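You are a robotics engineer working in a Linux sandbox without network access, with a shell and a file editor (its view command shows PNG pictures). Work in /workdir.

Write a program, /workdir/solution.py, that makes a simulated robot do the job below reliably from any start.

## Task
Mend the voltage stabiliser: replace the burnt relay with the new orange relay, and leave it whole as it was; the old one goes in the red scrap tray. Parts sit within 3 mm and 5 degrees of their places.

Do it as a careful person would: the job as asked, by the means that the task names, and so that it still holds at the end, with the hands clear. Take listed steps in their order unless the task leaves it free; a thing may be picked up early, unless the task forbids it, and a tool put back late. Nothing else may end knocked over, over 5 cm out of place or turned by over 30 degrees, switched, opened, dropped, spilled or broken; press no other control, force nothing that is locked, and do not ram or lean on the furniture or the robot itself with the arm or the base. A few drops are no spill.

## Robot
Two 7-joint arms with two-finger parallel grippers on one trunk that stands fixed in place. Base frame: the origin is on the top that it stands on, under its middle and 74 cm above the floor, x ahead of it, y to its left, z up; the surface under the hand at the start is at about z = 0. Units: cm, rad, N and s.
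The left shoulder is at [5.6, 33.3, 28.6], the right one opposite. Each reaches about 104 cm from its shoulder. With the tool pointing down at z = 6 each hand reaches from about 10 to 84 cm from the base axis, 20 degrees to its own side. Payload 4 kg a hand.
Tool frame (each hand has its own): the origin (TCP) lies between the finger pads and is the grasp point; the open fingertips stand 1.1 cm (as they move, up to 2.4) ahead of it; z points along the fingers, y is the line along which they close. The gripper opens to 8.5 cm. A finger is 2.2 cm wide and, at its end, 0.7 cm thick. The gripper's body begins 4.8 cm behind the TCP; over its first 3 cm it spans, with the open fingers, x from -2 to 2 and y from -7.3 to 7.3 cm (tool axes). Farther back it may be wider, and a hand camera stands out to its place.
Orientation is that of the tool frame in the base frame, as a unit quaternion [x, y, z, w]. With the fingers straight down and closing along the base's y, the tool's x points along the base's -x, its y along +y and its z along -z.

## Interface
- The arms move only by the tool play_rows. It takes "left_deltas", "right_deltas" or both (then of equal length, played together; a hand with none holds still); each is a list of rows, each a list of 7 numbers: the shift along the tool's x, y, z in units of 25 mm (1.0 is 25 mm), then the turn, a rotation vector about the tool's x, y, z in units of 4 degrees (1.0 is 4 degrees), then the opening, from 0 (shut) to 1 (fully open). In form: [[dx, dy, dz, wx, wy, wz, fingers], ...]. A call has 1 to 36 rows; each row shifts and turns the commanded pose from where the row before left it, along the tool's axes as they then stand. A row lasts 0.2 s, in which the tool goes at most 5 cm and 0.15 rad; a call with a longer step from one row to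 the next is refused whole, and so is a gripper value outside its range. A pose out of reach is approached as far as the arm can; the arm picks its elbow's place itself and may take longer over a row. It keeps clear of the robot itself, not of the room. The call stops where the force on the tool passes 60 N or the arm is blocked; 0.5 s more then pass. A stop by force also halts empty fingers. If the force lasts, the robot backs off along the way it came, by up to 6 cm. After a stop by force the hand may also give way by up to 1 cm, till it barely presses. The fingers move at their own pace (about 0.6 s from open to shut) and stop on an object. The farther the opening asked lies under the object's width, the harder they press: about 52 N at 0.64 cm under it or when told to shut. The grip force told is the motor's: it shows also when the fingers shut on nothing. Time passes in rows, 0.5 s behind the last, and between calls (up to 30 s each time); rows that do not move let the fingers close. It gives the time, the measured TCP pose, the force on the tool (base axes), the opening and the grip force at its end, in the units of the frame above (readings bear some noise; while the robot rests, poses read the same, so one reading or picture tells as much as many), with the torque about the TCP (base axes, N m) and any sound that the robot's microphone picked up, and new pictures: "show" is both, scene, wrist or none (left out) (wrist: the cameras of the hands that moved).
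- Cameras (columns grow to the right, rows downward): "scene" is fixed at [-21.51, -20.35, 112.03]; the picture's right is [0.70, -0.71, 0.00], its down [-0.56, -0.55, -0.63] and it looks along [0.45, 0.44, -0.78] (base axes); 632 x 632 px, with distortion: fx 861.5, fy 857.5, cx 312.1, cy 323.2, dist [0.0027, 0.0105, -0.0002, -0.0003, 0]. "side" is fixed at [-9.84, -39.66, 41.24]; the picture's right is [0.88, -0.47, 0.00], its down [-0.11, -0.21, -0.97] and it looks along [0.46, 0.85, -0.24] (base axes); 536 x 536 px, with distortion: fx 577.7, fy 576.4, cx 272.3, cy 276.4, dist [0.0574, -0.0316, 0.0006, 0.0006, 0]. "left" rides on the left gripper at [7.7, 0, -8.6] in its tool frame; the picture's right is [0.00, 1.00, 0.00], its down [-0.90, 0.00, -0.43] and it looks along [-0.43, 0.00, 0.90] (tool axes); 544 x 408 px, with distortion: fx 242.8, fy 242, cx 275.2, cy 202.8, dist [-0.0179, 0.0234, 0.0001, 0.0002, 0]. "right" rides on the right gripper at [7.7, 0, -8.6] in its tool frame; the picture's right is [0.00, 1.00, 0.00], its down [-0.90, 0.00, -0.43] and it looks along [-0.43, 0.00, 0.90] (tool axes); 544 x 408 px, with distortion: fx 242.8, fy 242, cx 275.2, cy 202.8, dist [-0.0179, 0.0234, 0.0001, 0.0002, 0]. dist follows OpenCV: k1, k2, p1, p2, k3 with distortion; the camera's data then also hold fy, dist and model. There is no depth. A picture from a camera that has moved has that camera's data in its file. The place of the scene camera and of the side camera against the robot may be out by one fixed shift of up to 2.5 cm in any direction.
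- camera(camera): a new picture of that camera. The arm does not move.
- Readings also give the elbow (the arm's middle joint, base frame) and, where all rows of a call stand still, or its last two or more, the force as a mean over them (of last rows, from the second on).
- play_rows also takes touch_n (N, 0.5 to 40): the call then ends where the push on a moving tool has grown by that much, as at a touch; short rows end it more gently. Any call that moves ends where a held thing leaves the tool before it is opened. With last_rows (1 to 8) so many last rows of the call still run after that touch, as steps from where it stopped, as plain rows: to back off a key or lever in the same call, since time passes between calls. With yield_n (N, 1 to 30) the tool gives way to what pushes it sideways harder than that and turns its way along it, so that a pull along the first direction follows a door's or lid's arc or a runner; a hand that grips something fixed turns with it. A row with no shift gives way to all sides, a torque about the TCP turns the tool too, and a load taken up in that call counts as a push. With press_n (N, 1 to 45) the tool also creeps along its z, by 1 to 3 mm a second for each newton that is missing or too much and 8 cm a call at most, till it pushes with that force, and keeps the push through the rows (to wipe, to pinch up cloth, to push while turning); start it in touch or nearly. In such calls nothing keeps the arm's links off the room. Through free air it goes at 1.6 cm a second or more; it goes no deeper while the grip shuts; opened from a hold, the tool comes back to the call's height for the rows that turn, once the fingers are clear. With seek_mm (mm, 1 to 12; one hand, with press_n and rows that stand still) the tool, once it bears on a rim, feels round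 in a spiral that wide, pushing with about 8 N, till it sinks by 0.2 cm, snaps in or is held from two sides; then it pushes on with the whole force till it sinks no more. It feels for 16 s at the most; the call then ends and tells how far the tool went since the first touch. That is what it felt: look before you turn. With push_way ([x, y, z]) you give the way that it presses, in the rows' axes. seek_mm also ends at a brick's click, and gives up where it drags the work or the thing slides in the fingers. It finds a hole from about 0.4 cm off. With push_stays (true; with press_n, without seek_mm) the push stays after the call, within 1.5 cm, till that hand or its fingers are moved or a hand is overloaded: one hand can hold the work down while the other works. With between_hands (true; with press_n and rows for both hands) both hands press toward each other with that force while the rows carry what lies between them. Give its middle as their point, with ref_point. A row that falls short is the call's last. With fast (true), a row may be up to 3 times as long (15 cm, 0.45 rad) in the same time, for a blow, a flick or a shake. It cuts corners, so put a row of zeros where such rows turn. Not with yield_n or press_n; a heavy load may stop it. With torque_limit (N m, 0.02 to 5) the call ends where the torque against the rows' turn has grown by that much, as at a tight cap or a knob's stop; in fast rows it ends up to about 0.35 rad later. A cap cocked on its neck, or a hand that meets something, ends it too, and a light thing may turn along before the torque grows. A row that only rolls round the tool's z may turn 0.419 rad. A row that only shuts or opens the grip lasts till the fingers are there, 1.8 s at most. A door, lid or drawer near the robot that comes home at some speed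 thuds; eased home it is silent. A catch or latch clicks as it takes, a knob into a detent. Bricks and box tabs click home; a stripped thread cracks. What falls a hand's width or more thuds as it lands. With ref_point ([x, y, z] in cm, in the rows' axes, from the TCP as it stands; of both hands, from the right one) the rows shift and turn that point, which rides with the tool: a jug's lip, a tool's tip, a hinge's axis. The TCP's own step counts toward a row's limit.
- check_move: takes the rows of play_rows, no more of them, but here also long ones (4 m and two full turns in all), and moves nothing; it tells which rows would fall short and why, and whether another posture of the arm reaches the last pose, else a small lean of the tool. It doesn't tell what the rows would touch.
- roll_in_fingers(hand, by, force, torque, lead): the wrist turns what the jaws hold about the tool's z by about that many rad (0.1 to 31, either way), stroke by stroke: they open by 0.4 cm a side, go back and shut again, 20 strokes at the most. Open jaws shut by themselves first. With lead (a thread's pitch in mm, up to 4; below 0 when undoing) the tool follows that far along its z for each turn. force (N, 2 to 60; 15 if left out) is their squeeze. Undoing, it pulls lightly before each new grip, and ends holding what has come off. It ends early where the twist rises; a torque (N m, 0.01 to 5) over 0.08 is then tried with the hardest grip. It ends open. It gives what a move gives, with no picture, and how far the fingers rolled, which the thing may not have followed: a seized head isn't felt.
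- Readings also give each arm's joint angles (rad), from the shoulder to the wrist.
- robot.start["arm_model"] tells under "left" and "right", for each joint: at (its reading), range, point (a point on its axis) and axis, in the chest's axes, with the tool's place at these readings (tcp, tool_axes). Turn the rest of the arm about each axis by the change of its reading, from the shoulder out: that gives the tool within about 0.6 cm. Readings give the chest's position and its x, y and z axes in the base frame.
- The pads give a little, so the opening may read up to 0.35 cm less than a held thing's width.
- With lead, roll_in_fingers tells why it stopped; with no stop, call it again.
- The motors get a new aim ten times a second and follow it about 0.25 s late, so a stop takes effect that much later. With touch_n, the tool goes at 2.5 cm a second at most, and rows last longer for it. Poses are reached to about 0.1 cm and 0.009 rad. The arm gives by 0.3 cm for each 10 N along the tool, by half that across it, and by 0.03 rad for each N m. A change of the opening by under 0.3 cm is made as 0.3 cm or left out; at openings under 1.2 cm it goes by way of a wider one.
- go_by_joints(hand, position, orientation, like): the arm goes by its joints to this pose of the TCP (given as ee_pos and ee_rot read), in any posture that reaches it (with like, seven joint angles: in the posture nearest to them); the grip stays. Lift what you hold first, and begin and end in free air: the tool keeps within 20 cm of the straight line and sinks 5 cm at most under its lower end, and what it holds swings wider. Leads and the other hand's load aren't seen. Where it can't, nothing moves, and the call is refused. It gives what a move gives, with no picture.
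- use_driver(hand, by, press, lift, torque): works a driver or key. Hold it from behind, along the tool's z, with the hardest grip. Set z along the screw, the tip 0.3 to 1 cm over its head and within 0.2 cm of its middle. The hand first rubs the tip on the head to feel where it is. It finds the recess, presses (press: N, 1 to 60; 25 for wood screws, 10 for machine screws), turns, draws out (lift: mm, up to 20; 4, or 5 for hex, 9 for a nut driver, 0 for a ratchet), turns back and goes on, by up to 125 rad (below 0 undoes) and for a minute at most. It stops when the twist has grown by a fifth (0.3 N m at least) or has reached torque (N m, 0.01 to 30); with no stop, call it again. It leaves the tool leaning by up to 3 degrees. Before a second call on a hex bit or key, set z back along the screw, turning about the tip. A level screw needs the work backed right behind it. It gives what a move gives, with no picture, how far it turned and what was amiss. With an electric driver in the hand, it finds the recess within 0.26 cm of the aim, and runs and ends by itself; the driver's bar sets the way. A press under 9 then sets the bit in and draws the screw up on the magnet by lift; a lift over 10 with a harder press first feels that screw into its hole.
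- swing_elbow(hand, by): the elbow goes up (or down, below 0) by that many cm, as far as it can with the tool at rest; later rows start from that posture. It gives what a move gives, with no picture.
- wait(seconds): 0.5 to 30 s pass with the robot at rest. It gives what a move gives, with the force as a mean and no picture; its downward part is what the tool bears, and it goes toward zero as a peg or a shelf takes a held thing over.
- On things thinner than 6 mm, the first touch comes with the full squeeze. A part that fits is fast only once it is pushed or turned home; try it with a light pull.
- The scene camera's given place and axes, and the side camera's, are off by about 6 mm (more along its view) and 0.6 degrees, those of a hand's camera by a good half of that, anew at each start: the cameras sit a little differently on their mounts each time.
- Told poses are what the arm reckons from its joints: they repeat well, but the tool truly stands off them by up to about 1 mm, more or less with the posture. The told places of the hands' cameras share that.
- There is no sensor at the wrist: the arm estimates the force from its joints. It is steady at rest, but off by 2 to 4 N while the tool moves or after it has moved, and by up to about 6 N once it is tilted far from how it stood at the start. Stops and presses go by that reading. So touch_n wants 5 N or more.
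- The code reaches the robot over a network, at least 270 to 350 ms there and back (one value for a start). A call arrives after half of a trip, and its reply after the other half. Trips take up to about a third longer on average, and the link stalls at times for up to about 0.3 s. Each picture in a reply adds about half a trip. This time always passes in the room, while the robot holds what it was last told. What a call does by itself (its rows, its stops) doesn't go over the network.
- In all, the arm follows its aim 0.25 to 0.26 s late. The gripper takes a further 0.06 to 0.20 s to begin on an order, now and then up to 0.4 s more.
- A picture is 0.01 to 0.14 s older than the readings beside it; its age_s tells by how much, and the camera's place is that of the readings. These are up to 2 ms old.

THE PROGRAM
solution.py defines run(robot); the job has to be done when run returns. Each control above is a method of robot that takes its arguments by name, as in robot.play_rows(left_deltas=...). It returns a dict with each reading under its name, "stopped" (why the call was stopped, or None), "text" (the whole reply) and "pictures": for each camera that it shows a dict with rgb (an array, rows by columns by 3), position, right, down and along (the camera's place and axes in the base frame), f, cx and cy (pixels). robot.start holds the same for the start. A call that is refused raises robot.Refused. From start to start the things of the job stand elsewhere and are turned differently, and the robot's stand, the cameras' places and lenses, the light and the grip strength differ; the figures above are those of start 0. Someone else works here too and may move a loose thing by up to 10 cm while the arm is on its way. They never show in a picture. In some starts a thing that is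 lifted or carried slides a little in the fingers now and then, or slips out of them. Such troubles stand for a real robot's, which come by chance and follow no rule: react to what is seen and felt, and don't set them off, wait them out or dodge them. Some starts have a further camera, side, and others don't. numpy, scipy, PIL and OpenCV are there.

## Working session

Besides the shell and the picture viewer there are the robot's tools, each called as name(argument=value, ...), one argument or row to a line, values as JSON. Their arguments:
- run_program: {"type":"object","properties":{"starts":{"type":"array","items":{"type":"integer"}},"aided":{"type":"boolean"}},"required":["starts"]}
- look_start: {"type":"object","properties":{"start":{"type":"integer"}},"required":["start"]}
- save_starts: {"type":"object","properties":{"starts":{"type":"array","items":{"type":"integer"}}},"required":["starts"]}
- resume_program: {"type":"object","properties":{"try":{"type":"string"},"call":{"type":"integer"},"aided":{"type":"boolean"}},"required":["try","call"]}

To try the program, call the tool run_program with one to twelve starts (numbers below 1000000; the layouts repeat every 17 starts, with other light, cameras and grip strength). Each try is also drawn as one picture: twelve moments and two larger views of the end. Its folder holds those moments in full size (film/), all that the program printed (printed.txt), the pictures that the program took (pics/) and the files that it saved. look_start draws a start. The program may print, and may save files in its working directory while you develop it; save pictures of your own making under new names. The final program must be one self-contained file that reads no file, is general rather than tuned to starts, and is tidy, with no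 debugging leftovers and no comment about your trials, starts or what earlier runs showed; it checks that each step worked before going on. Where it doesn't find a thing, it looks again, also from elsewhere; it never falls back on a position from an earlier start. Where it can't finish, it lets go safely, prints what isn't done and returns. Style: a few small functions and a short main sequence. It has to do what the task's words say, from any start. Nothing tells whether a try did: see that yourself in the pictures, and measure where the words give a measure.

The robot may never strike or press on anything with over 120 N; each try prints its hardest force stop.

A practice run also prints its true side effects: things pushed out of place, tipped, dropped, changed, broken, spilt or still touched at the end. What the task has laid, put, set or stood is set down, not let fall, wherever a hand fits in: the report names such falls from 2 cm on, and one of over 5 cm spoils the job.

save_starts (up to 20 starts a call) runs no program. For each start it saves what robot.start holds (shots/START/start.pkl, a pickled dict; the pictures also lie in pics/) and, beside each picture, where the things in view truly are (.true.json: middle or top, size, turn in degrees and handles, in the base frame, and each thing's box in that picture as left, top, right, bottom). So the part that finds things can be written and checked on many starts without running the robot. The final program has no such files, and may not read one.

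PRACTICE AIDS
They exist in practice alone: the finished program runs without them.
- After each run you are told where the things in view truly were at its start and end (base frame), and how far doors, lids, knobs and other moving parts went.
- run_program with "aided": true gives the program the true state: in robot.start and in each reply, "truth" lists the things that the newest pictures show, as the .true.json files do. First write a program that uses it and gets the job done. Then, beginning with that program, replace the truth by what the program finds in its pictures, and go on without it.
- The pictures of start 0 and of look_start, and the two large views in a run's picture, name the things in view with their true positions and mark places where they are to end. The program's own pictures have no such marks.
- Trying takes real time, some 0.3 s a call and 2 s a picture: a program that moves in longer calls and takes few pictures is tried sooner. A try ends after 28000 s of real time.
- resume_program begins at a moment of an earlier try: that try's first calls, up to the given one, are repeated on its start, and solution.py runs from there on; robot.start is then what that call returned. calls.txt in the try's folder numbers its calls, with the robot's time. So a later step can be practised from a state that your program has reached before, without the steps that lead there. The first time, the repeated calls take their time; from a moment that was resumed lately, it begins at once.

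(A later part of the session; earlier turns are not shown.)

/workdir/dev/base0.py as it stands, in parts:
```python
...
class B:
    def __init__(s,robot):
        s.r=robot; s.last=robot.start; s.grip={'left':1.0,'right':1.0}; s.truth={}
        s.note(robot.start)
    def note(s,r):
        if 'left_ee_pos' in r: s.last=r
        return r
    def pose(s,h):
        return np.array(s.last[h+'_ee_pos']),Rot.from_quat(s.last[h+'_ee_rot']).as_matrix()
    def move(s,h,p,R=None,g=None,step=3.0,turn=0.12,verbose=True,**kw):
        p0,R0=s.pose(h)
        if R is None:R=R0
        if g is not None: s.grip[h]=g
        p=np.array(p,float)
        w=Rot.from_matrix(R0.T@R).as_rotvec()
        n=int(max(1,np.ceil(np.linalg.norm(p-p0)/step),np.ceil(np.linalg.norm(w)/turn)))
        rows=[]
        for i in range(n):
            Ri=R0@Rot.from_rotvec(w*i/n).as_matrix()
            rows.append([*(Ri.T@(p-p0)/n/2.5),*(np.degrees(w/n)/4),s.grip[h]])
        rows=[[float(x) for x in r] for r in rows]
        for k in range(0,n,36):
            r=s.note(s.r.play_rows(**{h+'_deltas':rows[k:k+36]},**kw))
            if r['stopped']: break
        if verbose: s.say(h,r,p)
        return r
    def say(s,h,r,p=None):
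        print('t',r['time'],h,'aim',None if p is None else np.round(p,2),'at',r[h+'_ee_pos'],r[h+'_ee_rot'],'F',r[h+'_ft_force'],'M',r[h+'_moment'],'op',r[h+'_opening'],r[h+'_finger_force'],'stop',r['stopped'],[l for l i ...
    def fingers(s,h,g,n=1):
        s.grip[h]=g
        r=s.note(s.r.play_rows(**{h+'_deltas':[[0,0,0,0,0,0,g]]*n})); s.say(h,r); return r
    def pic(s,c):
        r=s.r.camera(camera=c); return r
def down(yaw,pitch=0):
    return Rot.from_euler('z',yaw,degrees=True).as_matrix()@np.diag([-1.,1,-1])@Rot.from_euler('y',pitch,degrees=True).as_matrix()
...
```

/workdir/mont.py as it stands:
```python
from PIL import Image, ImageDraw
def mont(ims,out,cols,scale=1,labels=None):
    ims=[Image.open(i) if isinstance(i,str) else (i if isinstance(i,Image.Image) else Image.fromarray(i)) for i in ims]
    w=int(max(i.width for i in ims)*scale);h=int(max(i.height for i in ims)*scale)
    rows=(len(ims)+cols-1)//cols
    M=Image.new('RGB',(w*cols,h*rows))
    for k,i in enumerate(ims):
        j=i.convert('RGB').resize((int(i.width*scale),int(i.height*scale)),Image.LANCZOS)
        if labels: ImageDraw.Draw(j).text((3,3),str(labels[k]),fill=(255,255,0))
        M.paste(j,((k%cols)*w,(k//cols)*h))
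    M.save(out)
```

```bash
cd /workdir && grep -v "voltage" runs/003_start0/printed.txt | cut -c1-250 | head -26; python3 -c "
from mont import *;import glob
f=sorted(glob.glob('runs/003_start0/pics/*right.png'));print(f)
f=[x for x in f if '000_' not in x]
mont(f,'tmp/m.png',3,1.1,[x[-13:] for x in f])"
```

```text
t 3.7 right aim [24.1 20.8 22. ] at [24.12, 20.8, 22.03] [0.719, -0.695, 0.003, 0.001] F [-0.2, -0.9, 0.5] M [0.16, -0.12, 0.07] op 4.24 0.0 stop None []
t 5.7 right aim [24.1 20.8 14.9] at [24.08, 20.82, 14.83] [0.719, -0.695, -0.002, 0.002] F [0.5, -1.1, 0.7] M [0.25, -0.09, 0.11] op 4.24 0.1 stop None []
t 7.5 right aim None at [24.1, 20.8, 14.9] [0.719, -0.695, -0.002, -0.001] F [0.9, -1.2, 0.2] M [0.17, -0.06, 0.09] op 1.4 51.7 stop None []
t 8.9 right aim [24.1  20.8  15.15] at [24.1, 20.8, 14.9] [0.72, -0.694, -0.002, -0.001] F [0.7, 0.0, -4.0] M [0.21, -0.06, 0.15] op 1.4 52.1 stop None []
t 9.9 right aim [24.1  20.8  15.15] at [24.1, 20.81, 14.9] [0.72, -0.694, -0.002, -0.001] F [1.1, 0.3, -12.5] M [0.46, 0.15, 0.07] op 1.4 51.5 stop None []
t 10.9 right aim [24.1  20.81 15.15] at [24.11, 20.88, 15.67] [0.72, -0.694, 0.002, -0.001] F [0.6, -1.3, 0.2] M [0.19, -0.08, 0.12] op 1.4 51.5 stop None ['heard: pop']
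t 12.0 right aim [24.11 20.88 15.92] at [24.07, 20.81, 15.86] [0.717, -0.697, 0.003, 0.004] F [1.6, -1.2, -0.5] M [0.14, 0.18, 0.02] op 1.4 52.0 stop None []
t 13.0 right aim [24.07 20.81 16.11] at [24.08, 20.79, 16.12] [0.72, -0.694, -0.002, 0.0] F [0.5, -0.2, -0.6] M [-0.06, 0.03, 0.03] op 1.4 51.7 stop None []
t 14.0 right aim [24.08 20.79 16.37] at [24.08, 20.81, 16.4] [0.72, -0.694, -0.002, 0.0] F [-0.7, -0.8, -1.4] M [0.11, -0.2, 0.12] op 1.4 51.8 stop None []
t 15.4 right aim [24.1 20.8 24. ] at [24.03, 20.78, 23.95] [0.72, -0.694, 0.002, -0.001] F [0.3, 0.3, -1.2] M [0.01, -0.06, 0.08] op 1.4 52.2 stop None []
t 18.1 right aim None at [24.02, 20.8, 23.98] [0.72, -0.694, 0.002, -0.001] F [0.2, 0.5, -0.9] M [0.0, -0.05, 0.08] op 1.4 51.8 stop None []
t 20.3 right aim [14.  3. 24.] at [14.02, 3.0, 23.98] [0.72, -0.694, 0.001, -0.001] F [1.2, -0.3, -1.4] M [0.01, 0.08, 0.17] op 1.4 51.6 stop None []
t 22.1 right aim [14.  3. 10.] at [13.91, 3.02, 9.94] [0.719, -0.695, -0.002, 0.001] F [0.4, -1.0, 0.1] M [0.12, -0.14, 0.12] op 1.4 51.0 stop None []
t 24.2 right aim [14.  3.  6.] at [13.92, 3.05, 7.88] [0.72, -0.694, -0.002, 0.0] F [-1.3, 0.6, 0.5] M [-0.08, -0.12, 0.11] op 1.4 51.8 stop stopped in row 2 (right hand): the force on the tool changed by as much as was asked; the commanded pose now 
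t 25.6 right aim None at [13.97, 3.01, 7.9] [0.718, -0.696, -0.001, 0.0] F [-0.5, 0.9, -0.9] M [-0.15, -0.12, 0.07] op 4.29 0.1 stop None []
t 27.6 right aim [14.  3. 24.] at [13.93, 3.02, 24.01] [0.717, -0.697, -0.001, -0.001] F [1.0, 0.0, -1.0] M [-0.11, 0.02, 0.16] op 4.29 0.1 stop None []
t 31.8 right aim [24.1 20.8 22. ] at [24.07, 20.93, 21.88] [-0.02, 1.0, -0.002, 0.001] F [0.4, -1.1, 0.8] M [0.18, -0.06, 0.06] op 8.53 0.0 stop None []
t 33.6 right aim [26.1 20.8 15. ] at [26.1, 20.81, 14.94] [-0.02, 1.0, -0.003, 0.0] F [0.6, -1.1, 0.3] M [0.11, 0.02, 0.1] op 8.53 0.1 stop None []
t 37.6 right aim [24.1 20.8 17. ] at [24.14, 20.78, 17.12] [0.717, -0.697, -0.004, -0.001] F [0.9, -0.9, 0.4] M [0.1, -0.01, 0.13] op 4.73 0.1 stop None []
t 39.3 right aim [24.1 20.8 11.4] at [23.99, 20.73, 11.42] [0.721, -0.693, 0.0, -0.002] F [0.6, -0.2, -0.1] M [0.13, 0.03, 0.01] op 4.73 0.1 stop None []
t 41.6 right aim None at [24.1, 20.74, 11.37] [0.721, -0.693, 0.002, -0.002] F [1.9, -2.4, 0.3] M [0.04, -0.02, 0.1] op 2.39 52.1 stop None []
t 43.1 right aim [24.1  20.74 11.67] at [24.12, 20.76, 11.37] [0.719, -0.695, 0.001, 0.001] F [2.7, -1.8, -5.9] M [0.03, 0.0, 0.08] op 2.39 51.7 stop None []
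t 44.1 right aim [24.12 20.76 11.67] at [24.12, 20.75, 11.38] [0.719, -0.695, 0.0, 0.001] F [2.9, 0.0, -13.3] M [0.04, -0.1, 0.07] op 2.39 51.9 stop None []
t 45.2 right aim [24.12 20.75 11.68] at [24.13, 20.75, 11.38] [0.719, -0.695, 0.0, 0.001] F [3.3, 1.7, -18.2] M [0.12, -0.09, 0.07] op 2.39 51.5 stop None []
t 46.1 right aim [24.13 20.75 11.68] at [24.09, 20.71, 11.5] [0.72, -0.694, 0.001, -0.002] F [3.7, 3.2, -22.3] M [0.12, -0.04, 0.05] op 2.39 52.2 stop None []
t 47.2 right aim [24.09 20.71 11.8 ] at [23.92, 20.99, 13.26] [0.72, -0.693, -0.006, -0.002] F [1.8, -0.9, 2.9] M [0.14, 0.15, 0.09] op 2.39 52.4 stop None ['heard: pop']
['runs/003_start0/pics/000_right.png', 'runs/003_start0/pics/002_right.png', 'runs/003_start0/pics/005_right.png', 'runs/003_start0/pics/007_right.png', 'runs/003_start0/pics/017_right.png', 'runs/003_start0/pics/027_right.png', 'runs/003_start0/pics/029_right.png', 'runs/003_start0/pics/032_right.png', 'runs/003_start0/pics/034_right.png', 'runs/003_start0/pics/037_right.png', 'runs/003_start0/pics/039_right.png', 'runs/003_start0/pics/051_right.png']
```

View /workdir/tmp/m.png

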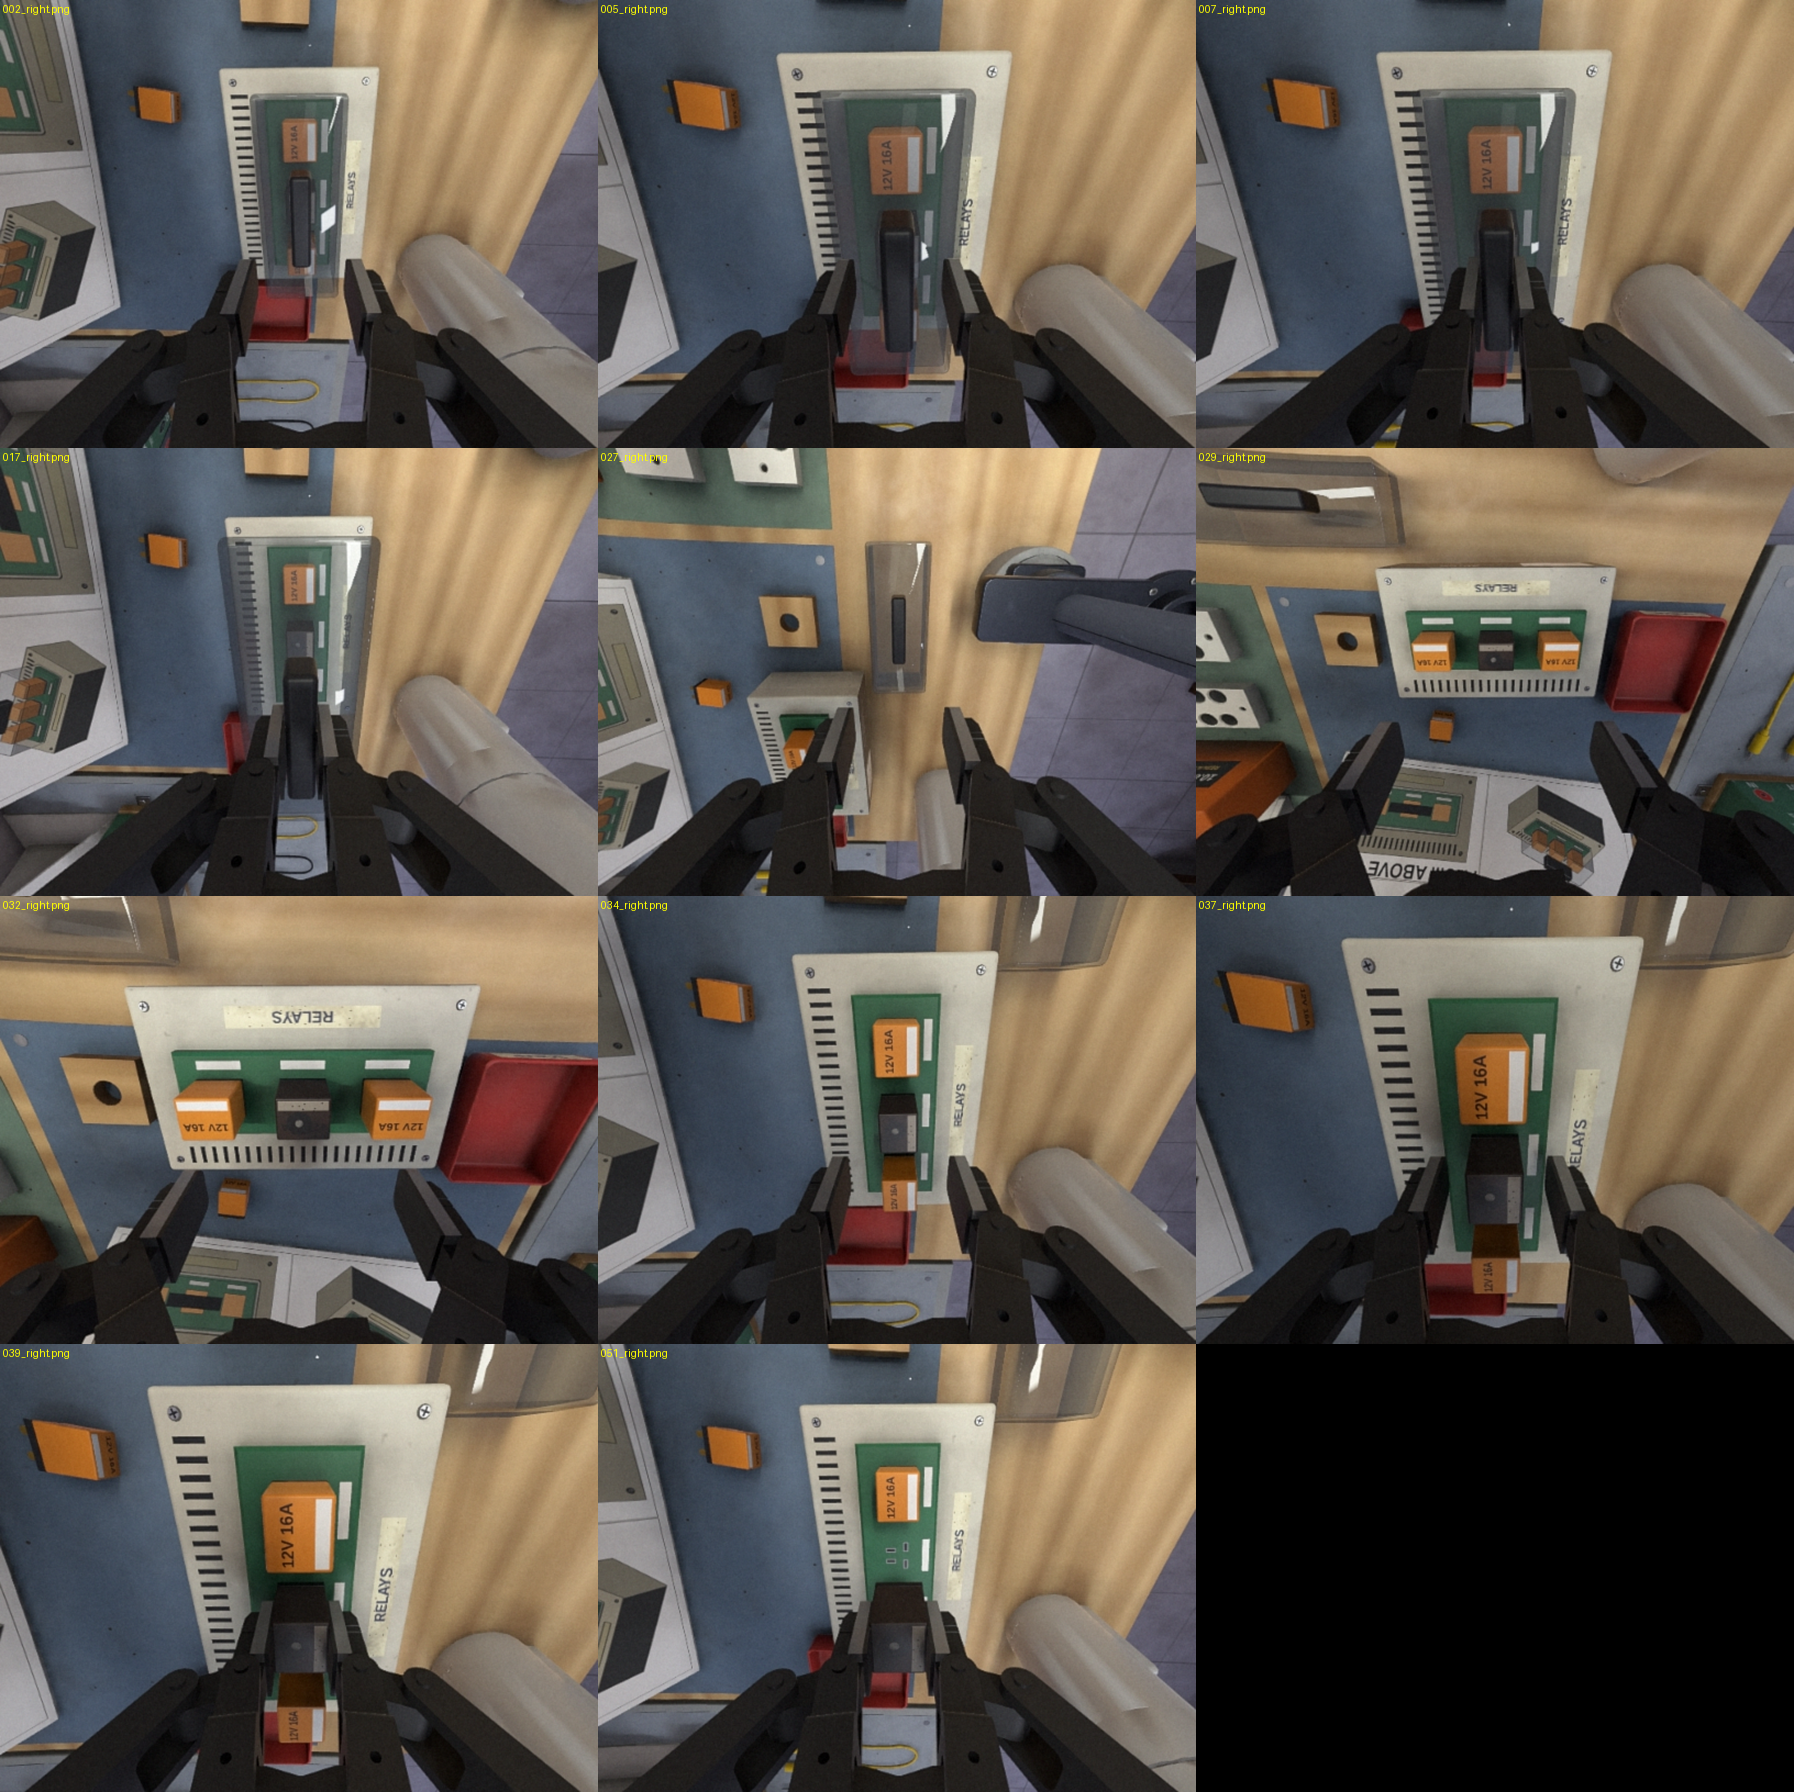

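save_starts(
  starts=[17,18,19,20,21,22,23,24,25,26,27,28,29,30,31,32,33,34,51,100003],
)

```text
shots/17: start.pkl, pics/000_scene.true.json, pics/000_right.true.json, pics/000_left.true.json, pics/000_side.true.json
shots/18: start.pkl, pics/000_scene.true.json, pics/000_right.true.json, pics/000_left.true.json, pics/000_side.true.json
shots/19: start.pkl, pics/000_scene.true.json, pics/000_right.true.json, pics/000_left.true.json, pics/000_side.true.json
shots/20: start.pkl, pics/000_scene.true.json, pics/000_right.true.json, pics/000_left.true.json
shots/21: start.pkl, pics/000_scene.true.json, pics/000_right.true.json, pics/000_left.true.json, pics/000_side.true.json
shots/22: start.pkl, pics/000_scene.true.json, pics/000_right.true.json, pics/000_left.true.json, pics/000_side.true.json
shots/23: start.pkl, pics/000_scene.true.json, pics/000_right.true.json, pics/000_left.true.json, pics/000_side.true.json
shots/24: start.pkl, pics/000_scene.true.json, pics/000_right.true.json, pics/000_left.true.json, pics/000_side.true.json
shots/25: start.pkl, pics/000_scene.true.json, pics/000_right.true.json, pics/000_left.true.json, pics/000_side.true.json
shots/26: start.pkl, pics/000_scene.true.json, pics/000_right.true.json, pics/000_left.true.json, pics/000_side.true.json
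shots/27: start.pkl, pics/000_scene.true.json, pics/000_right.true.json, pics/000_left.true.json, pics/000_side.true.json
shots/28: start.pkl, pics/000_scene.true.json, pics/000_right.true.json, pics/000_left.true.json, pics/000_side.true.json
shots/29: start.pkl, pics/000_scene.true.json, pics/000_right.true.json, pics/000_left.true.json, pics/000_side.true.json
shots/30: start.pkl, pics/000_scene.true.json, pics/000_right.true.json, pics/000_left.true.json, pics/000_side.true.json
shots/31: start.pkl, pics/000_scene.true.json, pics/000_right.true.json, pics/000_left.true.json, pics/000_side.true.json
shots/32: start.pkl, pics/000_scene.true.json, pics/000_right.true.json, pics/000_left.true.json, pics/000_side.true.json
shots/33: start.pkl, pics/000_scene.true.json, pics/000_right.true.json, pics/000_left.true.json, pics/000_side.true.json
shots/34: start.pkl, pics/000_scene.true.json, pics/000_right.true.json, pics/000_left.true.json, pics/000_side.true.json
shots/51: start.pkl, pics/000_scene.true.json, pics/000_right.true.json, pics/000_left.true.json, pics/000_side.true.json
shots/100003: start.pkl, pics/000_scene.true.json, pics/000_right.true.json, pics/000_left.true.json, pics/000_side.true.json
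```

```bash
cd /workdir && python3 -c "
import pickle,json,glob
import numpy as np
from scipy.spatial.transform import Rotation as Rot
np.set_printoptions(precision=3,suppress=True,linewidth=200)
for s in [0,17,34,51,1,18,13,30,9,26,100003]:
    d=pickle.load(open(f'shots/{s}/start.pkl','rb'))
    T={}
    for f in glob.glob(f'shots/{s}/pics/*.true.json'):
        for x in json.load(open(f))['things']:
            if 'centre' in x and (x['name'] in('voltage stabiliser','red scrap tray','relay block') or (x['name']=='orange relay' and x['tilt'])): T[x['name']]=(x['centre'][:2],x['yaw'])
    print(s,sorted(T.items()))
    for h in ['right']:
        R=Rot.from_quat(d[h+'_ee_rot']).as_matrix();p=np.array(d[h+'_ee_pos']);c=d['pictures'][h]
        print('   ',h,p,R.T@(c['position']-p),R.T@c['right'],R.T@c['along'],c['f'],c['fy'],c['cx'],c['cy'],c['dist'],d['pictures']['scene']['position'])
from mont import *
from PIL import Image
S=[0,1,2,3,4,5,6,7,8,9,10,11]
mont([Image.open(f'shots/{s}/pics/000_right.png') for s in S],'tmp/m.png',3,1,S)
"
```

```text
0 [('orange relay', ([39.0, 14.0], -97.0)), ('red scrap tray', ([28.3, 40.0], -90.0)), ('relay block', ([26.8, 4.0], -90.0)), ('voltage stabiliser', ([24.1, 20.8], -88.0))]
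    right [37.2   5.54 30.  ] [ 7.79 -0.08 -8.55] [ 0.     1.    -0.001] [-0.431  0.001  0.902] 242.8 242.0 275.2 202.8 [-0.018  0.023  0.     0.     0.   ] [-21.51 -20.35 112.03]
17 [('orange relay', ([39.0, 14.0], -97.0)), ('red scrap tray', ([28.3, 40.0], -90.0)), ('relay block', ([26.8, 4.0], -90.0)), ('voltage stabiliser', ([24.1, 20.8], -88.0))]
    right [45.98  0.72 37.93] [ 7.77 -0.06 -8.56] [-0.001  1.     0.001] [-0.429 -0.002  0.903] 242.8 242.0 275.2 202.8 [-0.018  0.023  0.     0.     0.   ] [-12.81 -13.62  79.12]
34 [('orange relay', ([39.0, 14.0], -97.0)), ('red scrap tray', ([28.3, 40.0], -90.0)), ('relay block', ([26.8, 4.0], -90.0)), ('voltage stabiliser', ([24.1, 20.8], -88.0))]
    right [37.54  2.2  30.01] [ 7.75 -0.06 -8.52] [0.003 1.    0.   ] [-0.43   0.001  0.903] 242.8 242.0 275.2 202.8 [-0.018  0.023  0.     0.     0.   ] [-10.25 -14.44  76.58]
51 [('orange relay', ([39.0, 14.0], -97.0)), ('red scrap tray', ([28.3, 40.0], -90.0)), ('relay block', ([26.8, 4.0], -90.0)), ('voltage stabiliser', ([24.1, 20.8], -88.0))]
    right [37.63  1.42 30.  ] [ 7.82  -0.067 -8.58 ] [-0.001  1.    -0.   ] [-0.431 -0.     0.902] 242.8 242.0 275.2 202.8 [-0.018  0.023  0.     0.     0.   ] [-11.48 -18.9   72.29]
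1 [('orange relay', ([22.7, 26.2], 53.0)), ('red scrap tray', ([28.3, 40.0], -90.0)), ('relay block', ([26.8, 4.0], -90.0)), ('voltage stabiliser', ([36.0, 22.4], -84.0))]
    right [37.27  5.45 30.08] [ 7.793 -0.073 -8.556] [-0.  1.  0.] [-0.431 -0.     0.903] 242.8 242.0 275.2 202.8 [-0.018  0.023  0.     0.     0.   ] [-10.58  73.31  73.47]
18 [('orange relay', ([22.7, 26.2], 53.0)), ('red scrap tray', ([28.3, 40.0], -90.0)), ('relay block', ([26.8, 4.0], -90.0)), ('voltage stabiliser', ([36.0, 22.4], -84.0))]
    right [37.63  1.58 30.01] [ 7.79  -0.058 -8.57 ] [ 0.001  1.    -0.   ] [-0.43   0.001  0.903] 242.8 242.0 275.2 202.8 [-0.018  0.023  0.     0.     0.   ] [-27.12 100.3   94.43]
13 [('orange relay', ([0.9, 21.4], 159.0)), ('red scrap tray', ([23.3, 45.0], -90.0)), ('relay block', ([21.8, 9.0], -90.0)), ('voltage stabiliser', ([28.6, 27.0], -72.0))]
    right [37.27  5.11 36.15] [ 7.77  -0.084 -8.56 ] [ 0.  1. -0.] [-0.431  0.     0.902] 242.8 242.0 275.2 202.8 [-0.018  0.023  0.     0.     0.   ] [-73.86 115.64 122.72]
30 [('orange relay', ([0.9, 21.4], 159.0)), ('red scrap tray', ([23.3, 45.0], -90.0)), ('relay block', ([21.8, 9.0], -90.0)), ('voltage stabiliser', ([28.6, 27.0], -72.0))]
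    right [37.21  6.01 30.  ] [ 7.773 -0.063 -8.556] [0.003 1.    0.001] [-0.43   0.     0.903] 242.8 242.0 275.2 202.8 [-0.018  0.023  0.     0.     0.   ] [ -5.63 -27.11  82.06]
9 [('orange relay', ([29.2, 19.2], -16.0)), ('voltage stabiliser', ([27.6, 36.4], -57.0))]
    right [37.58  2.79 34.31] [ 7.8  -0.08 -8.54] [-0.001  1.     0.001] [-0.43  -0.001  0.903] 242.8 242.0 275.2 202.8 [-0.018  0.023  0.     0.     0.   ] [  6.36 -30.65  67.19]
26 [('orange relay', ([29.2, 19.2], -16.0)), ('relay block', ([21.8, 19.0], -90.0)), ('voltage stabiliser', ([27.6, 36.4], -57.0))]
    right [37.31  4.42 32.41] [ 7.77  -0.094 -8.58 ] [-0.001  1.     0.001] [-0.43  -0.001  0.903] 242.8 242.0 275.2 202.8 [-0.018  0.023  0.     0.     0.   ] [-11.31 -20.71  68.39]
100003 [('orange relay', ([29.2, 19.2], -16.0)), ('voltage stabiliser', ([27.6, 36.4], -57.0))]
    right [37.4   3.94 34.86] [ 7.76 -0.08 -8.54] [-0.     1.    -0.001] [-0.431  0.001  0.902] 242.8 242.0 275.2 202.8 [-0.018  0.023  0.     0.     0.   ] [  4.23 -19.16  78.04]
```

View /workdir/tmp/m.png

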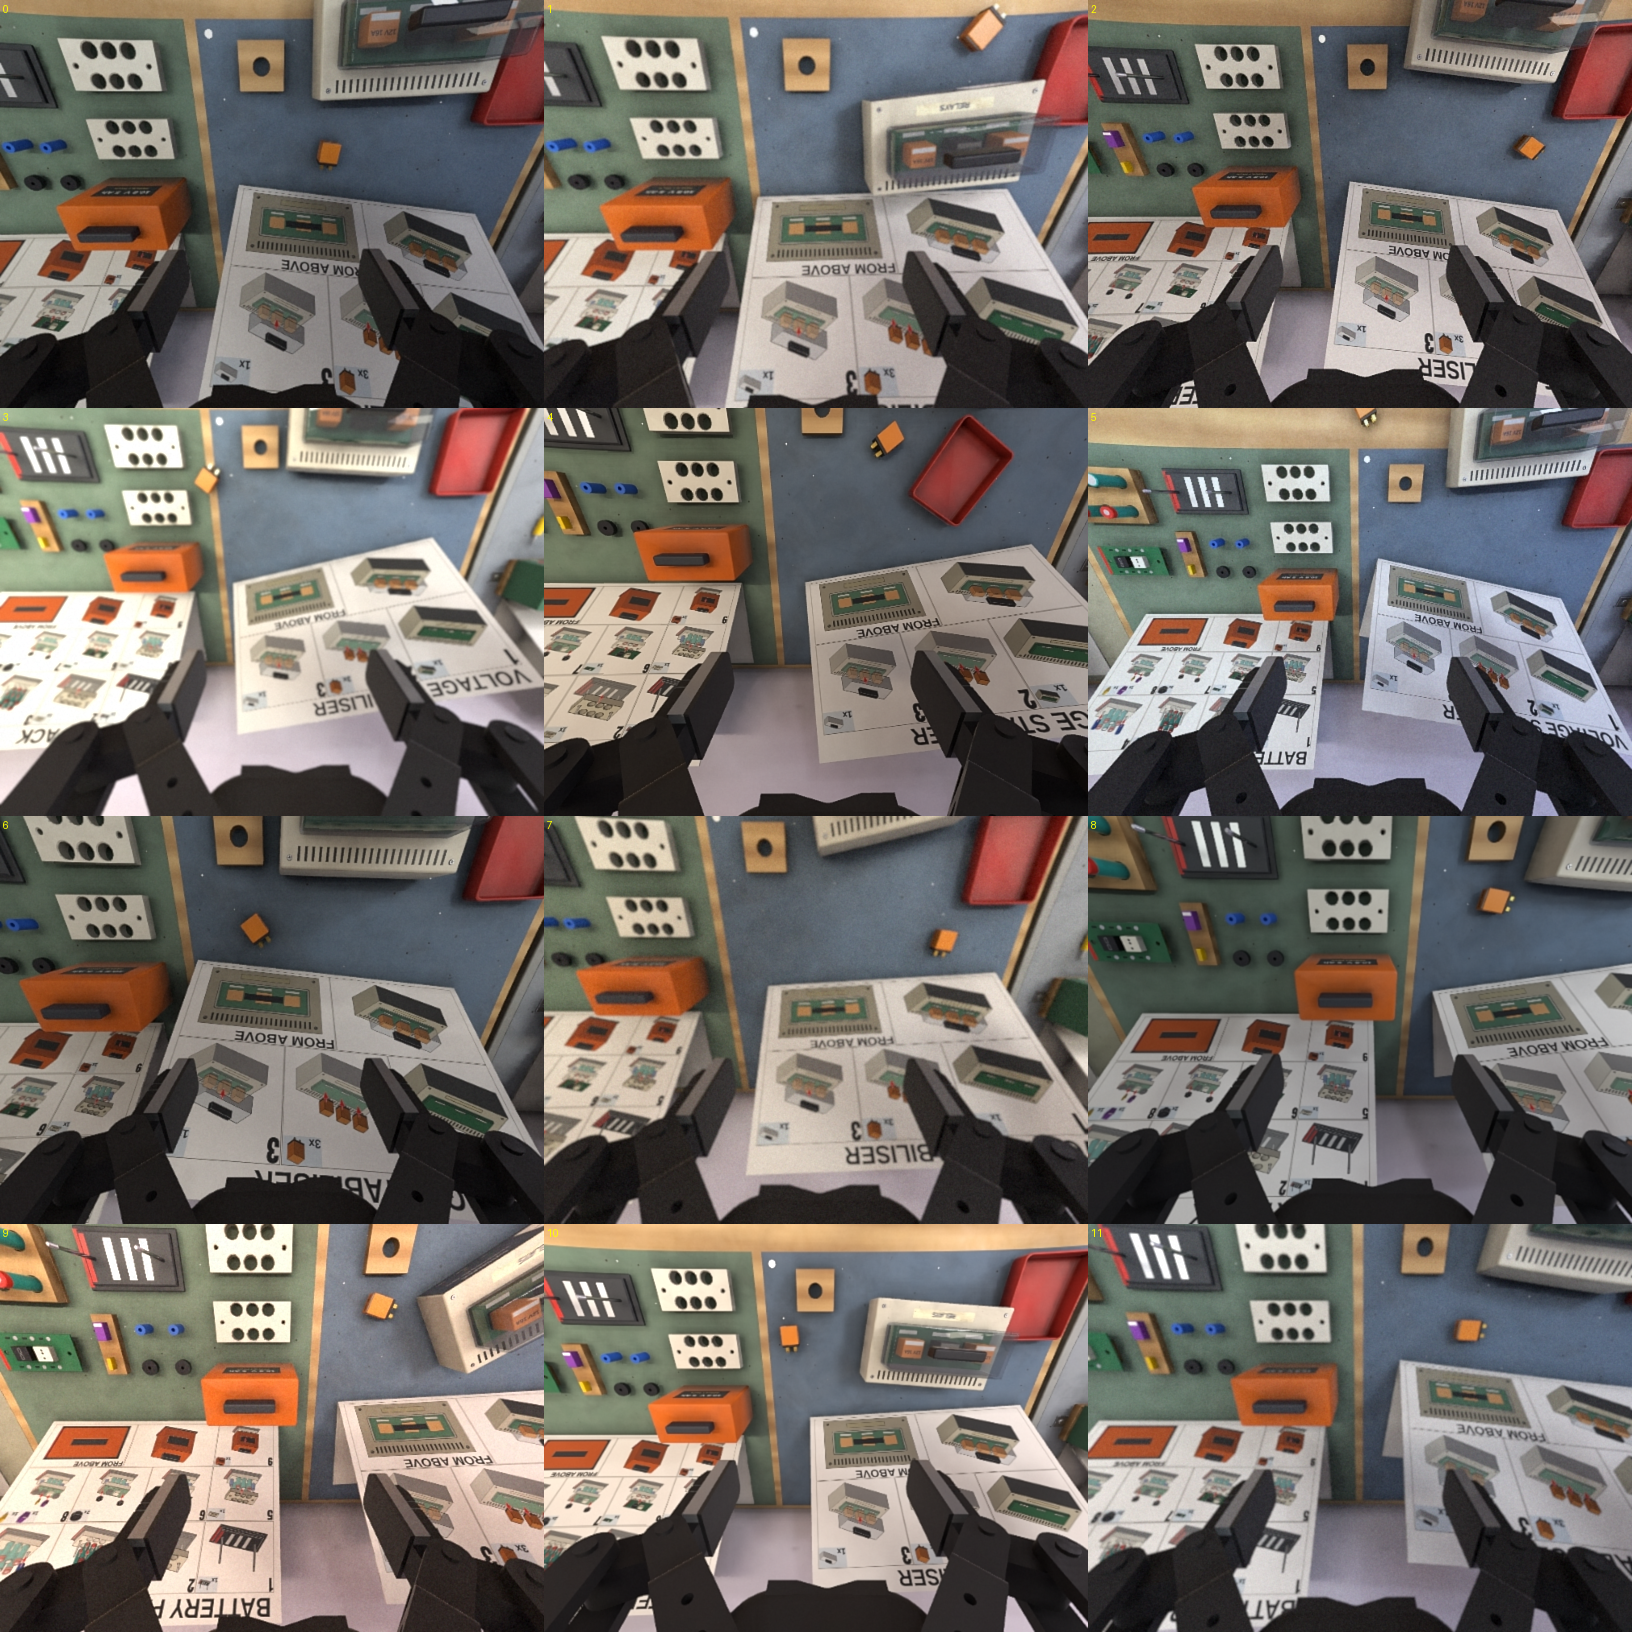

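```bash
cd /workdir && grep -h "as much as" runs/003_start0/printed.txt | cut -c150-600; python3 - <<'E'
s=open('dev/base0.py').read()
s=s.replace("s.note(robot.start)\n","s.note(robot.start); s.cmd={h:s.pose(h) for h in ('left','right')}\n")
s=s.replace("        p0,R0=s.pose(h)\n        if R is None","        p0,R0=s.cmd[h]\n        if R is None")
s=s.replace("        if verbose: s.say","        s.cmd[h]=s.pose(h) if r['stopped'] or 'press_n' in kw else (p,R)\n        if verbose: s.say")
open('dev/base0.py','w').write(s)
E
cat dev/base0.py > solution.py; cat >> solution.py <<'E'
def T(r,n):
    return [(x['centre'],x['yaw'],x['tilt']) for x in r['truth'] if x['name']==n]
def pull(b,h,R):
    z0=b.pose(h)[0][2]; log=[]
    for k in range(20):
        p,_=b.cmd[h]; r=b.move(h,p+[0,0,0.15],R,verbose=False)
        log.append((round(r[h+'_ee_pos'][2]-z0,2),r[h+'_ft_force'][2],T(r,'voltage stabiliser')[0][0][2]))
        if 'pop' in r['text']: break
    print('pull',[tuple(map(float,x)) for x in log])
def run(robot):
    b=B(robot); h='right'
    c=np.array([24.1,20.8,0])
    R=down(-88)
    b.move(h,c+[0,0,24],R,g=0.5); b.say(h,b.note(robot.wait(seconds=1)))
    b.pic('side')
    b.move(h,c+[0,0,14.9],R,g=0.5); b.say(h,b.note(robot.wait(seconds=1)));b.say(h,b.note(robot.wait(seconds=1)))
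    b.fingers(h,0)
    pull(b,h,R)
    for off in [(0.1,0),(0.2,0),(0.3,0),(0,0.2),(0,0.3)]:
        b.move(h,c+[*off,16.5],R,verbose=False)
        print('cover off',off)
        b.move(h,c+[*off,14],R,step=0.15,touch_n=25);print(T(b.last,'clear cover'),T(b.last,'voltage stabiliser'))
        b.move(h,b.cmd[h][0]+[0,0,2],R,step=0.2,verbose=False)
    b.move(h,c+[0,0,21],R,verbose=False)
    b.move(h,[14,3,21],R,verbose=False)
    b.move(h,[14,3,8],R,verbose=False)
    b.fingers(h,0.55)
    b.move(h,[14,3,18],R,verbose=False)
    b.move(h,c+[0,0,18],R,verbose=False)
    b.move(h,c+[0,0,11.2],R,verbose=False)
    b.fingers(h,0)
    pull(b,h,R)
    for off in [(0,0,0),(0.1,0,0),(0.15,0,0),(0.2,0,0),(0.3,0,0),(0,0.1,0),(0,0.15,0),(0,0.2,0),(0,0.3,0),(0,0,4),(0,0,8)]:
        R=down(-88+off[2])
        b.move(h,c+[*off[:2],13],R,verbose=False)
        print('relay off',off)
        b.move(h,c+[*off[:2],10],R,step=0.15,touch_n=35);print(T(b.last,'burnt relay'),T(b.last,'voltage stabiliser'))
        b.move(h,b.cmd[h][0]+[0,0,2],R,step=0.2,verbose=False)
E
```

```text
in row 2 (right hand): the force on the tool changed by as much as was asked; the commanded pose now lies on the row's line, as far along as the tool got []
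```

run_program(
  starts=[0],
  aided=true,
)

```text
start 0: the program ran to its end; ended at 184 s after 78 calls; force stops 0; side effects: stab burnt is still touched; picture: runs/005_start0/film.png
truly, at the start (base frame, cm): voltage stabiliser middle [24.1, 20.8, 3.9], turned -88.0 degrees; orange relay middle [23.9, 25.8, 9.1], turned 92.0 degrees; orange relay middle [24.3, 15.8, 9.1], turned 92.0 degrees; orange relay middle [39.0, 14.0, 1.2], turned -97.0 degrees; clear cover middle [24.1, 20.8, 10.8], turned -88.0 degrees; burnt relay middle [24.1, 20.8, 9.1], turned 92.0 degrees; red scrap tray top [28.3, 40.0, 0.4], turned 90.0 degrees; relay block middle [26.8, 4.0, 0.8], turned -90.0 degrees; leaflet middle [56.5, 19.2, 13.3], turned -98.0 degrees; orange pack cover middle [46.3, -15.5, 6.6], turned -90.0 degrees; cell holder middle [36.3, -15.5, 0.9], turned -90.0 degrees; cell holder middle [26.8, -15.5, 0.9], turned -90.0 degrees; red scrap tray middle [28.3, 40.0, 1.5], turned -90.0 degrees; blue spacer middle [37.3, -27.5, 1.5], turned 90.0 degrees; black thumb nut middle [43.3, -27.5, 0.8], turned 90.0 degrees; yellow banana plug middle [40.7, 58.2, 0.6], turned 90.0 degrees
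truly, at the end (base frame, cm): voltage stabiliser middle [24.1, 20.9, 3.9], turned -88.0 degrees; orange relay middle [23.9, 25.9, 9.1], turned 92.0 degrees; orange relay middle [24.3, 15.9, 9.1], turned 92.0 degrees; orange relay middle [39.0, 14.0, 1.2], turned -97.0 degrees; clear cover middle [14.0, 3.0, 3.8], turned -88.0 degrees; burnt relay middle [24.1, 21.1, 10.2], turned 100.0 degrees; red scrap tray top [28.3, 40.0, 0.4], turned 90.0 degrees; relay block middle [26.8, 4.0, 0.8], turned -90.0 degrees; red scrap tray middle [28.3, 40.0, 1.5], turned -90.0 degrees; leaflet middle [56.5, 19.2, 13.3], turned -98.0 degrees; cell holder middle [26.8, -15.5, 0.9], turned -90.0 degrees; cell holder middle [36.3, -15.5, 0.9], turned -90.0 degrees; yellow banana lead middle [28.5, 60.8, 0.3]; yellow banana plug middle [40.7, 58.2, 0.6], turned 90.0 degrees; orange pack cover middle [46.3, -15.5, 6.6], turned -90.0 degrees
 92.0, 0)] [([24.1, 20.8, 3.9], -88.0, 0)]
relay off (0.2, 0, 0)
t 117.8 right aim [24.3 20.8 10. ] at [24.35, 20.81, 11.97] [0.695, 0.719, 0.001, 0.003] F [-0.1, -0.8, 0.9] M [-0.01, -0.15, 0.12] op 2.39 51.6 stop stopped in row 20 (right hand): the force on the tool changed by as much as was asked; the commanded pose now lies on the row's line, as far along as the tool got ['heard: pop']
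[([24.4, 20.9, 10.0], 92.0, 0)] [([24.1, 20.8, 3.9], -88.0, 0)]
relay off (0.3, 0, 0)
t 126.7 right aim [24.4 20.8 10. ] at [24.31, 20.8, 11.98] [0.695, 0.719, 0.001, 0.001] F [0.9, -0.1, 0.7] M [0.01, 0.18, 0.08] op 2.39 51.6 stop stopped in row 20 (right hand): the force on the tool changed by as much as was asked; the commanded pose now lies on the row's line, as far along as the tool got []
[([24.3, 20.9, 10.0], 92.0, 0)] [([24.1, 20.8, 3.9], -88.0, 0)]
relay off (0, 0.1, 0)
t 135.3 right aim [24.1 20.9 10. ] at [24.13, 20.77, 11.21] [0.695, 0.719, -0.002, 0.002] F [-2.6, -10.1, 21.9] M [-0.26, -0.01, 0.09] op 2.39 52.0 stop None ['heard: snap']
[([24.1, 20.9, 9.2], 92.0, 1)] [([24.1, 20.8, 3.9], -88.0, 0)]
relay off (0, 0.15, 0)
t 144.8 right aim [24.1  20.95 10.  ] at [24.13, 20.76, 11.08] [0.695, 0.719, 0.0, 0.002] F [-0.5, -9.5, 20.6] M [-0.13, 0.06, 0.14] op 2.39 51.5 stop None ['heard: snap']
[([24.1, 20.9, 9.1], 92.0, 0)] [([24.1, 20.8, 3.9], -88.0, 0)]
relay off (0, 0.2, 0)
t 154.2 right aim [24.1 21.  10. ] at [24.16, 20.79, 11.95] [0.695, 0.719, -0.003, 0.0] F [0.3, -3.1, 1.5] M [-0.06, 0.16, 0.07] op 2.39 51.9 stop stopped in row 20 (right hand): the force on the tool changed by as much as was asked; the commanded pose now lies on the row's line, as far along as the tool got []
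[([24.1, 20.9, 9.9], 92.0, 1)] [([24.1, 20.9, 3.9], -88.0, 0)]
relay off (0, 0.3, 0)
t 163.6 right aim [24.1 21.1 10. ] at [24.1, 21.31, 11.99] [0.695, 0.719, 0.004, -0.003] F [-0.6, -9.2, 27.1] M [-0.22, 0.28, 0.1] op 2.39 51.8 stop None []
[([24.1, 21.4, 10.0], 92.0, 0)] [([24.1, 20.9, 3.9], -88.0, 0)]
relay off (0, 0, 4)
t 172.3 right aim [24.1 20.8 10. ] at [24.05, 20.95, 11.99] [0.67, 0.743, 0.004, -0.001] F [-2.0, -11.4, 29.4] M [-0.23, 0.27, 0.18] op 2.39 51.5 stop None []
[([24.1, 21.1, 10.0], 96.0, 0)] [([24.1, 20.9, 3.9], -88.0, 0)]
relay off (0, 0, 8)
t 181.1 right aim [24.1 20.8 10. ] at [24.07, 21.07, 11.97] [0.641, 0.768, 0.004, -0.004] F [-3.7, -8.1, 27.9] M [-0.18, 0.09, 0.15] op 2.39 51.8 stop None []
[([24.1, 21.2, 10.0], 100.0, 0)] [([24.1, 20.9, 3.9], -88.0, 0)]
```

```bash
cd /workdir && cat runs/004_start0/printed.txt | sed 's/stopped in row \([0-9]*\) (right hand): the force on the tool changed by as much as was asked[^[]*/TOUCH \1 /' | cut -c1-260
```

```text
cat: runs/004_start0/printed.txt: No such file or directory
```

```bash
cd /workdir && cat > pr.sh <<'E'
sed 's/stopped in row \([0-9]*\) (\w* hand): the force on the tool changed by as much as was asked[^[]*/TOUCH \1 /' $1/printed.txt | cut -c1-${2:-260}
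E
sh pr.sh runs/005_start0 330| head -33
```

```text
t 3.3 right aim [24.1 20.8 24. ] at [24.06, 20.79, 24.02] [0.695, 0.719, -0.002, 0.001] F [1.0, -0.3, 0.0] M [0.12, 0.05, 0.15] op 4.24 0.0 stop None []
t 5.1 right aim None at [24.08, 20.75, 24.04] [0.694, 0.72, -0.002, 0.001] F [1.0, -0.3, 0.0] M [0.12, 0.05, 0.15] op 4.24 0.0 stop None []
t 7.1 right aim [24.1 20.8 14.9] at [24.14, 20.77, 14.89] [0.694, 0.72, -0.003, 0.001] F [2.0, -1.7, 0.7] M [0.29, 0.26, 0.05] op 4.24 0.0 stop None []
t 8.9 right aim None at [24.11, 20.77, 14.96] [0.693, 0.721, -0.002, 0.001] F [2.0, -1.4, 0.8] M [0.24, 0.24, 0.04] op 4.24 0.1 stop None []
t 10.8 right aim None at [24.11, 20.77, 14.96] [0.693, 0.721, -0.002, 0.001] F [2.0, -1.5, 0.8] M [0.24, 0.24, 0.04] op 4.24 0.1 stop None []
t 12.1 right aim None at [24.09, 20.77, 14.96] [0.693, 0.721, -0.002, 0.001] F [1.8, -1.6, 0.8] M [0.24, 0.29, 0.06] op 1.4 51.8 stop None []
pull [(0.0, -1.4, 3.9), (0.0, -6.4, 3.9), (0.0, -10.2, 3.9), (0.0, -13.8, 3.9), (0.61, -0.7, 3.9)]
cover off (0.1, 0)
t 23.5 right aim [24.2 20.8 14. ] at [24.12, 20.77, 14.97] [0.693, 0.721, -0.001, 0.0] F [-0.3, 0.0, -0.1] M [0.16, -0.09, 0.01] op 1.4 51.9 stop TOUCH 17 ['heard: snap']
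[([24.1, 20.8, 10.8], -88.0, 0)] [([24.1, 20.8, 3.9], -88.0, 0)]
cover off (0.2, 0)
t 32.5 right aim [24.3 20.8 14. ] at [24.39, 20.88, 15.6] [0.695, 0.719, -0.001, -0.003] F [-0.6, -0.5, 0.3] M [0.1, 0.06, 0.22] op 1.4 51.8 stop TOUCH 17 []
[([24.3, 20.9, 11.4], -88.0, 1)] [([24.1, 20.8, 3.9], -88.0, 0)]
cover off (0.3, 0)
t 40.8 right aim [24.4 20.8 14. ] at [24.11, 20.76, 14.94] [0.693, 0.721, 0.002, 0.001] F [-3.0, -7.1, 16.7] M [-0.04, 0.53, 0.28] op 1.4 51.1 stop None ['heard: snap']
[([24.1, 20.8, 10.8], -88.0, 0)] [([24.1, 20.8, 3.9], -88.0, 0)]
cover off (0, 0.2)
t 49.0 right aim [24.1 21.  14. ] at [24.11, 20.79, 14.95] [0.695, 0.719, 0.002, 0.003] F [-1.6, -10.9, 18.2] M [-0.09, 0.26, 0.13] op 1.4 52.1 stop None ['heard: snap']
[([24.1, 20.8, 10.8], -88.0, 0)] [([24.1, 20.8, 3.9], -88.0, 0)]
cover off (0, 0.3)
t 58.5 right aim [24.1 21.1 14. ] at [24.09, 20.8, 14.94] [0.695, 0.719, 0.002, 0.001] F [-1.4, -12.6, 16.6] M [0.32, 0.15, 0.23] op 1.4 51.9 stop None ['heard: snap']
[([24.1, 20.8, 10.8], -88.0, 0)] [([24.1, 20.8, 3.9], -88.0, 0)]
t 67.9 right aim None at [13.94, 2.96, 7.84] [0.695, 0.719, 0.002, 0.003] F [1.5, 1.0, -0.8] M [-0.25, 0.07, 0.07] op 4.68 0.1 stop None []
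t 74.6 right aim None at [24.1, 20.72, 11.13] [0.695, 0.719, 0.001, 0.004] F [1.7, -1.6, -0.1] M [0.24, 0.26, 0.1] op 2.39 51.4 stop None []
pull [(0.0, -2.5, 3.9), (0.0, -7.3, 3.9), (0.0, -11.3, 3.9), (0.0, -15.1, 3.9), (0.0, -16.9, 3.9), (0.0, -20.3, 3.9), (0.02, -21.7, 3.9), (0.15, -21.9, 3.9), (0.29, -22.3, 3.9), (1.34, 0.2, 3.9)]
relay off (0, 0, 0)
t 91.8 right aim [24.1 20.8 10. ] at [24.1, 20.73, 11.17] [0.695, 0.719, 0.001, 0.003] F [-2.2, -7.0, 20.5] M [-0.25, 0.08, 0.15] op 2.39 52.0 stop None ['heard: snap']
[([24.1, 20.8, 9.1], 92.0, 0)] [([24.1, 20.8, 3.9], -88.0, 0)]
relay off (0.1, 0, 0)
t 100.4 right aim [24.2 20.8 10. ] at [24.13, 20.75, 11.12] [0.695, 0.719, 0.0, 0.002] F [-3.6, -6.7, 23.4] M [-0.42, 0.2, 0.18] op 2.39 51.3 stop None ['heard: snap']
[([24.1, 20.9, 9.1], 92.0, 0)] [([24.1, 20.8, 3.9], -88.0, 0)]
relay off (0.15, 0, 0)
t 109.0 right aim [24.25 20.8  10.  ] at [24.13, 20.74, 11.14] [0.695, 0.719, 0.0, 0.002] F [-5.0, -8.6, 18.9] M [-0.07, -0.08, 0.11] op 2.39 51.9 stop None []
```

```bash
cd /workdir && cat dev/base0.py > solution.py; cat >> solution.py <<'E'
import builtins
def print(*a,**k):
    with open('log.txt','a') as f: builtins.print(*a,**k,file=f)
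def T(r,n):
    return [(x['centre'],x['yaw'],x['tilt']) for x in r['truth'] if x['name']==n]
def pull(b,h,R):
    z0=b.pose(h)[0][2]; log=[]
    for k in range(20):
        p,_=b.cmd[h]; r=b.move(h,p+[0,0,0.2],R,verbose=False)
        log.append((round(r[h+'_ee_pos'][2]-z0,2),r[h+'_ft_force'][2],T(r,'voltage stabiliser')[0][0][2]))
        if 'pop' in r['text']: break
    print('pull',[tuple(map(float,x)) for x in log[-4:]])
def press(b,h,**k):
    r=b.note(b.r.play_rows(**{h+'_deltas':[[0,0,0,0,0,0,0]]*5},**k)); b.say(h,r); b.cmd[h]=b.pose(h)
def run(robot):
    b=B(robot); h='right'
    c=np.array([24.1,20.8,0])
    R=down(-88)
    b.move(h,c+[0,0,24],R,g=0.5,verbose=False)
    r=b.pic(h); print(T(r,'voltage stabiliser')); c[:2]=T(r,'voltage stabiliser')[0][0][:2]
    b.move(h,c+[0,0,14.9],R,g=0.5,verbose=False)
    b.fingers(h,0)
    pull(b,h,R)
    for off in [(0.25,0.1)]:
        b.move(h,c+[*off,16.2],R,verbose=False)
        press(b,h,press_n=35,seek_mm=4);print(T(b.last,'clear cover'),T(b.last,'voltage stabiliser'))
        b.move(h,b.cmd[h][0]+[0,0,3],R,step=0.2,verbose=False)
    b.move(h,c+[0,0,21],R,verbose=False)
    b.move(h,[14,3,21],R,verbose=False)
    b.move(h,[14,3,8],R,verbose=False)
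    b.fingers(h,0.55);print(T(b.last,'clear cover'))
    b.move(h,[14,3,18],R,verbose=False)
    b.move(h,c+[0,0,18],R,verbose=False)
    b.move(h,c+[0,0,11.2],R,verbose=False)
    b.fingers(h,0)
    pull(b,h,R)
    for off in [(0.25,-0.15,0),(-0.1,0.3,3)]:
        R=down(-88+off[2])
        b.move(h,c+[*off[:2],12.5],R,verbose=False)
        press(b,h,press_n=40,seek_mm=4);print(T(b.last,'burnt relay'),T(b.last,'voltage stabiliser'))
        b.move(h,b.cmd[h][0]+[0,0,3],R,step=0.2,verbose=False)
E
```

```text
(no output)
```

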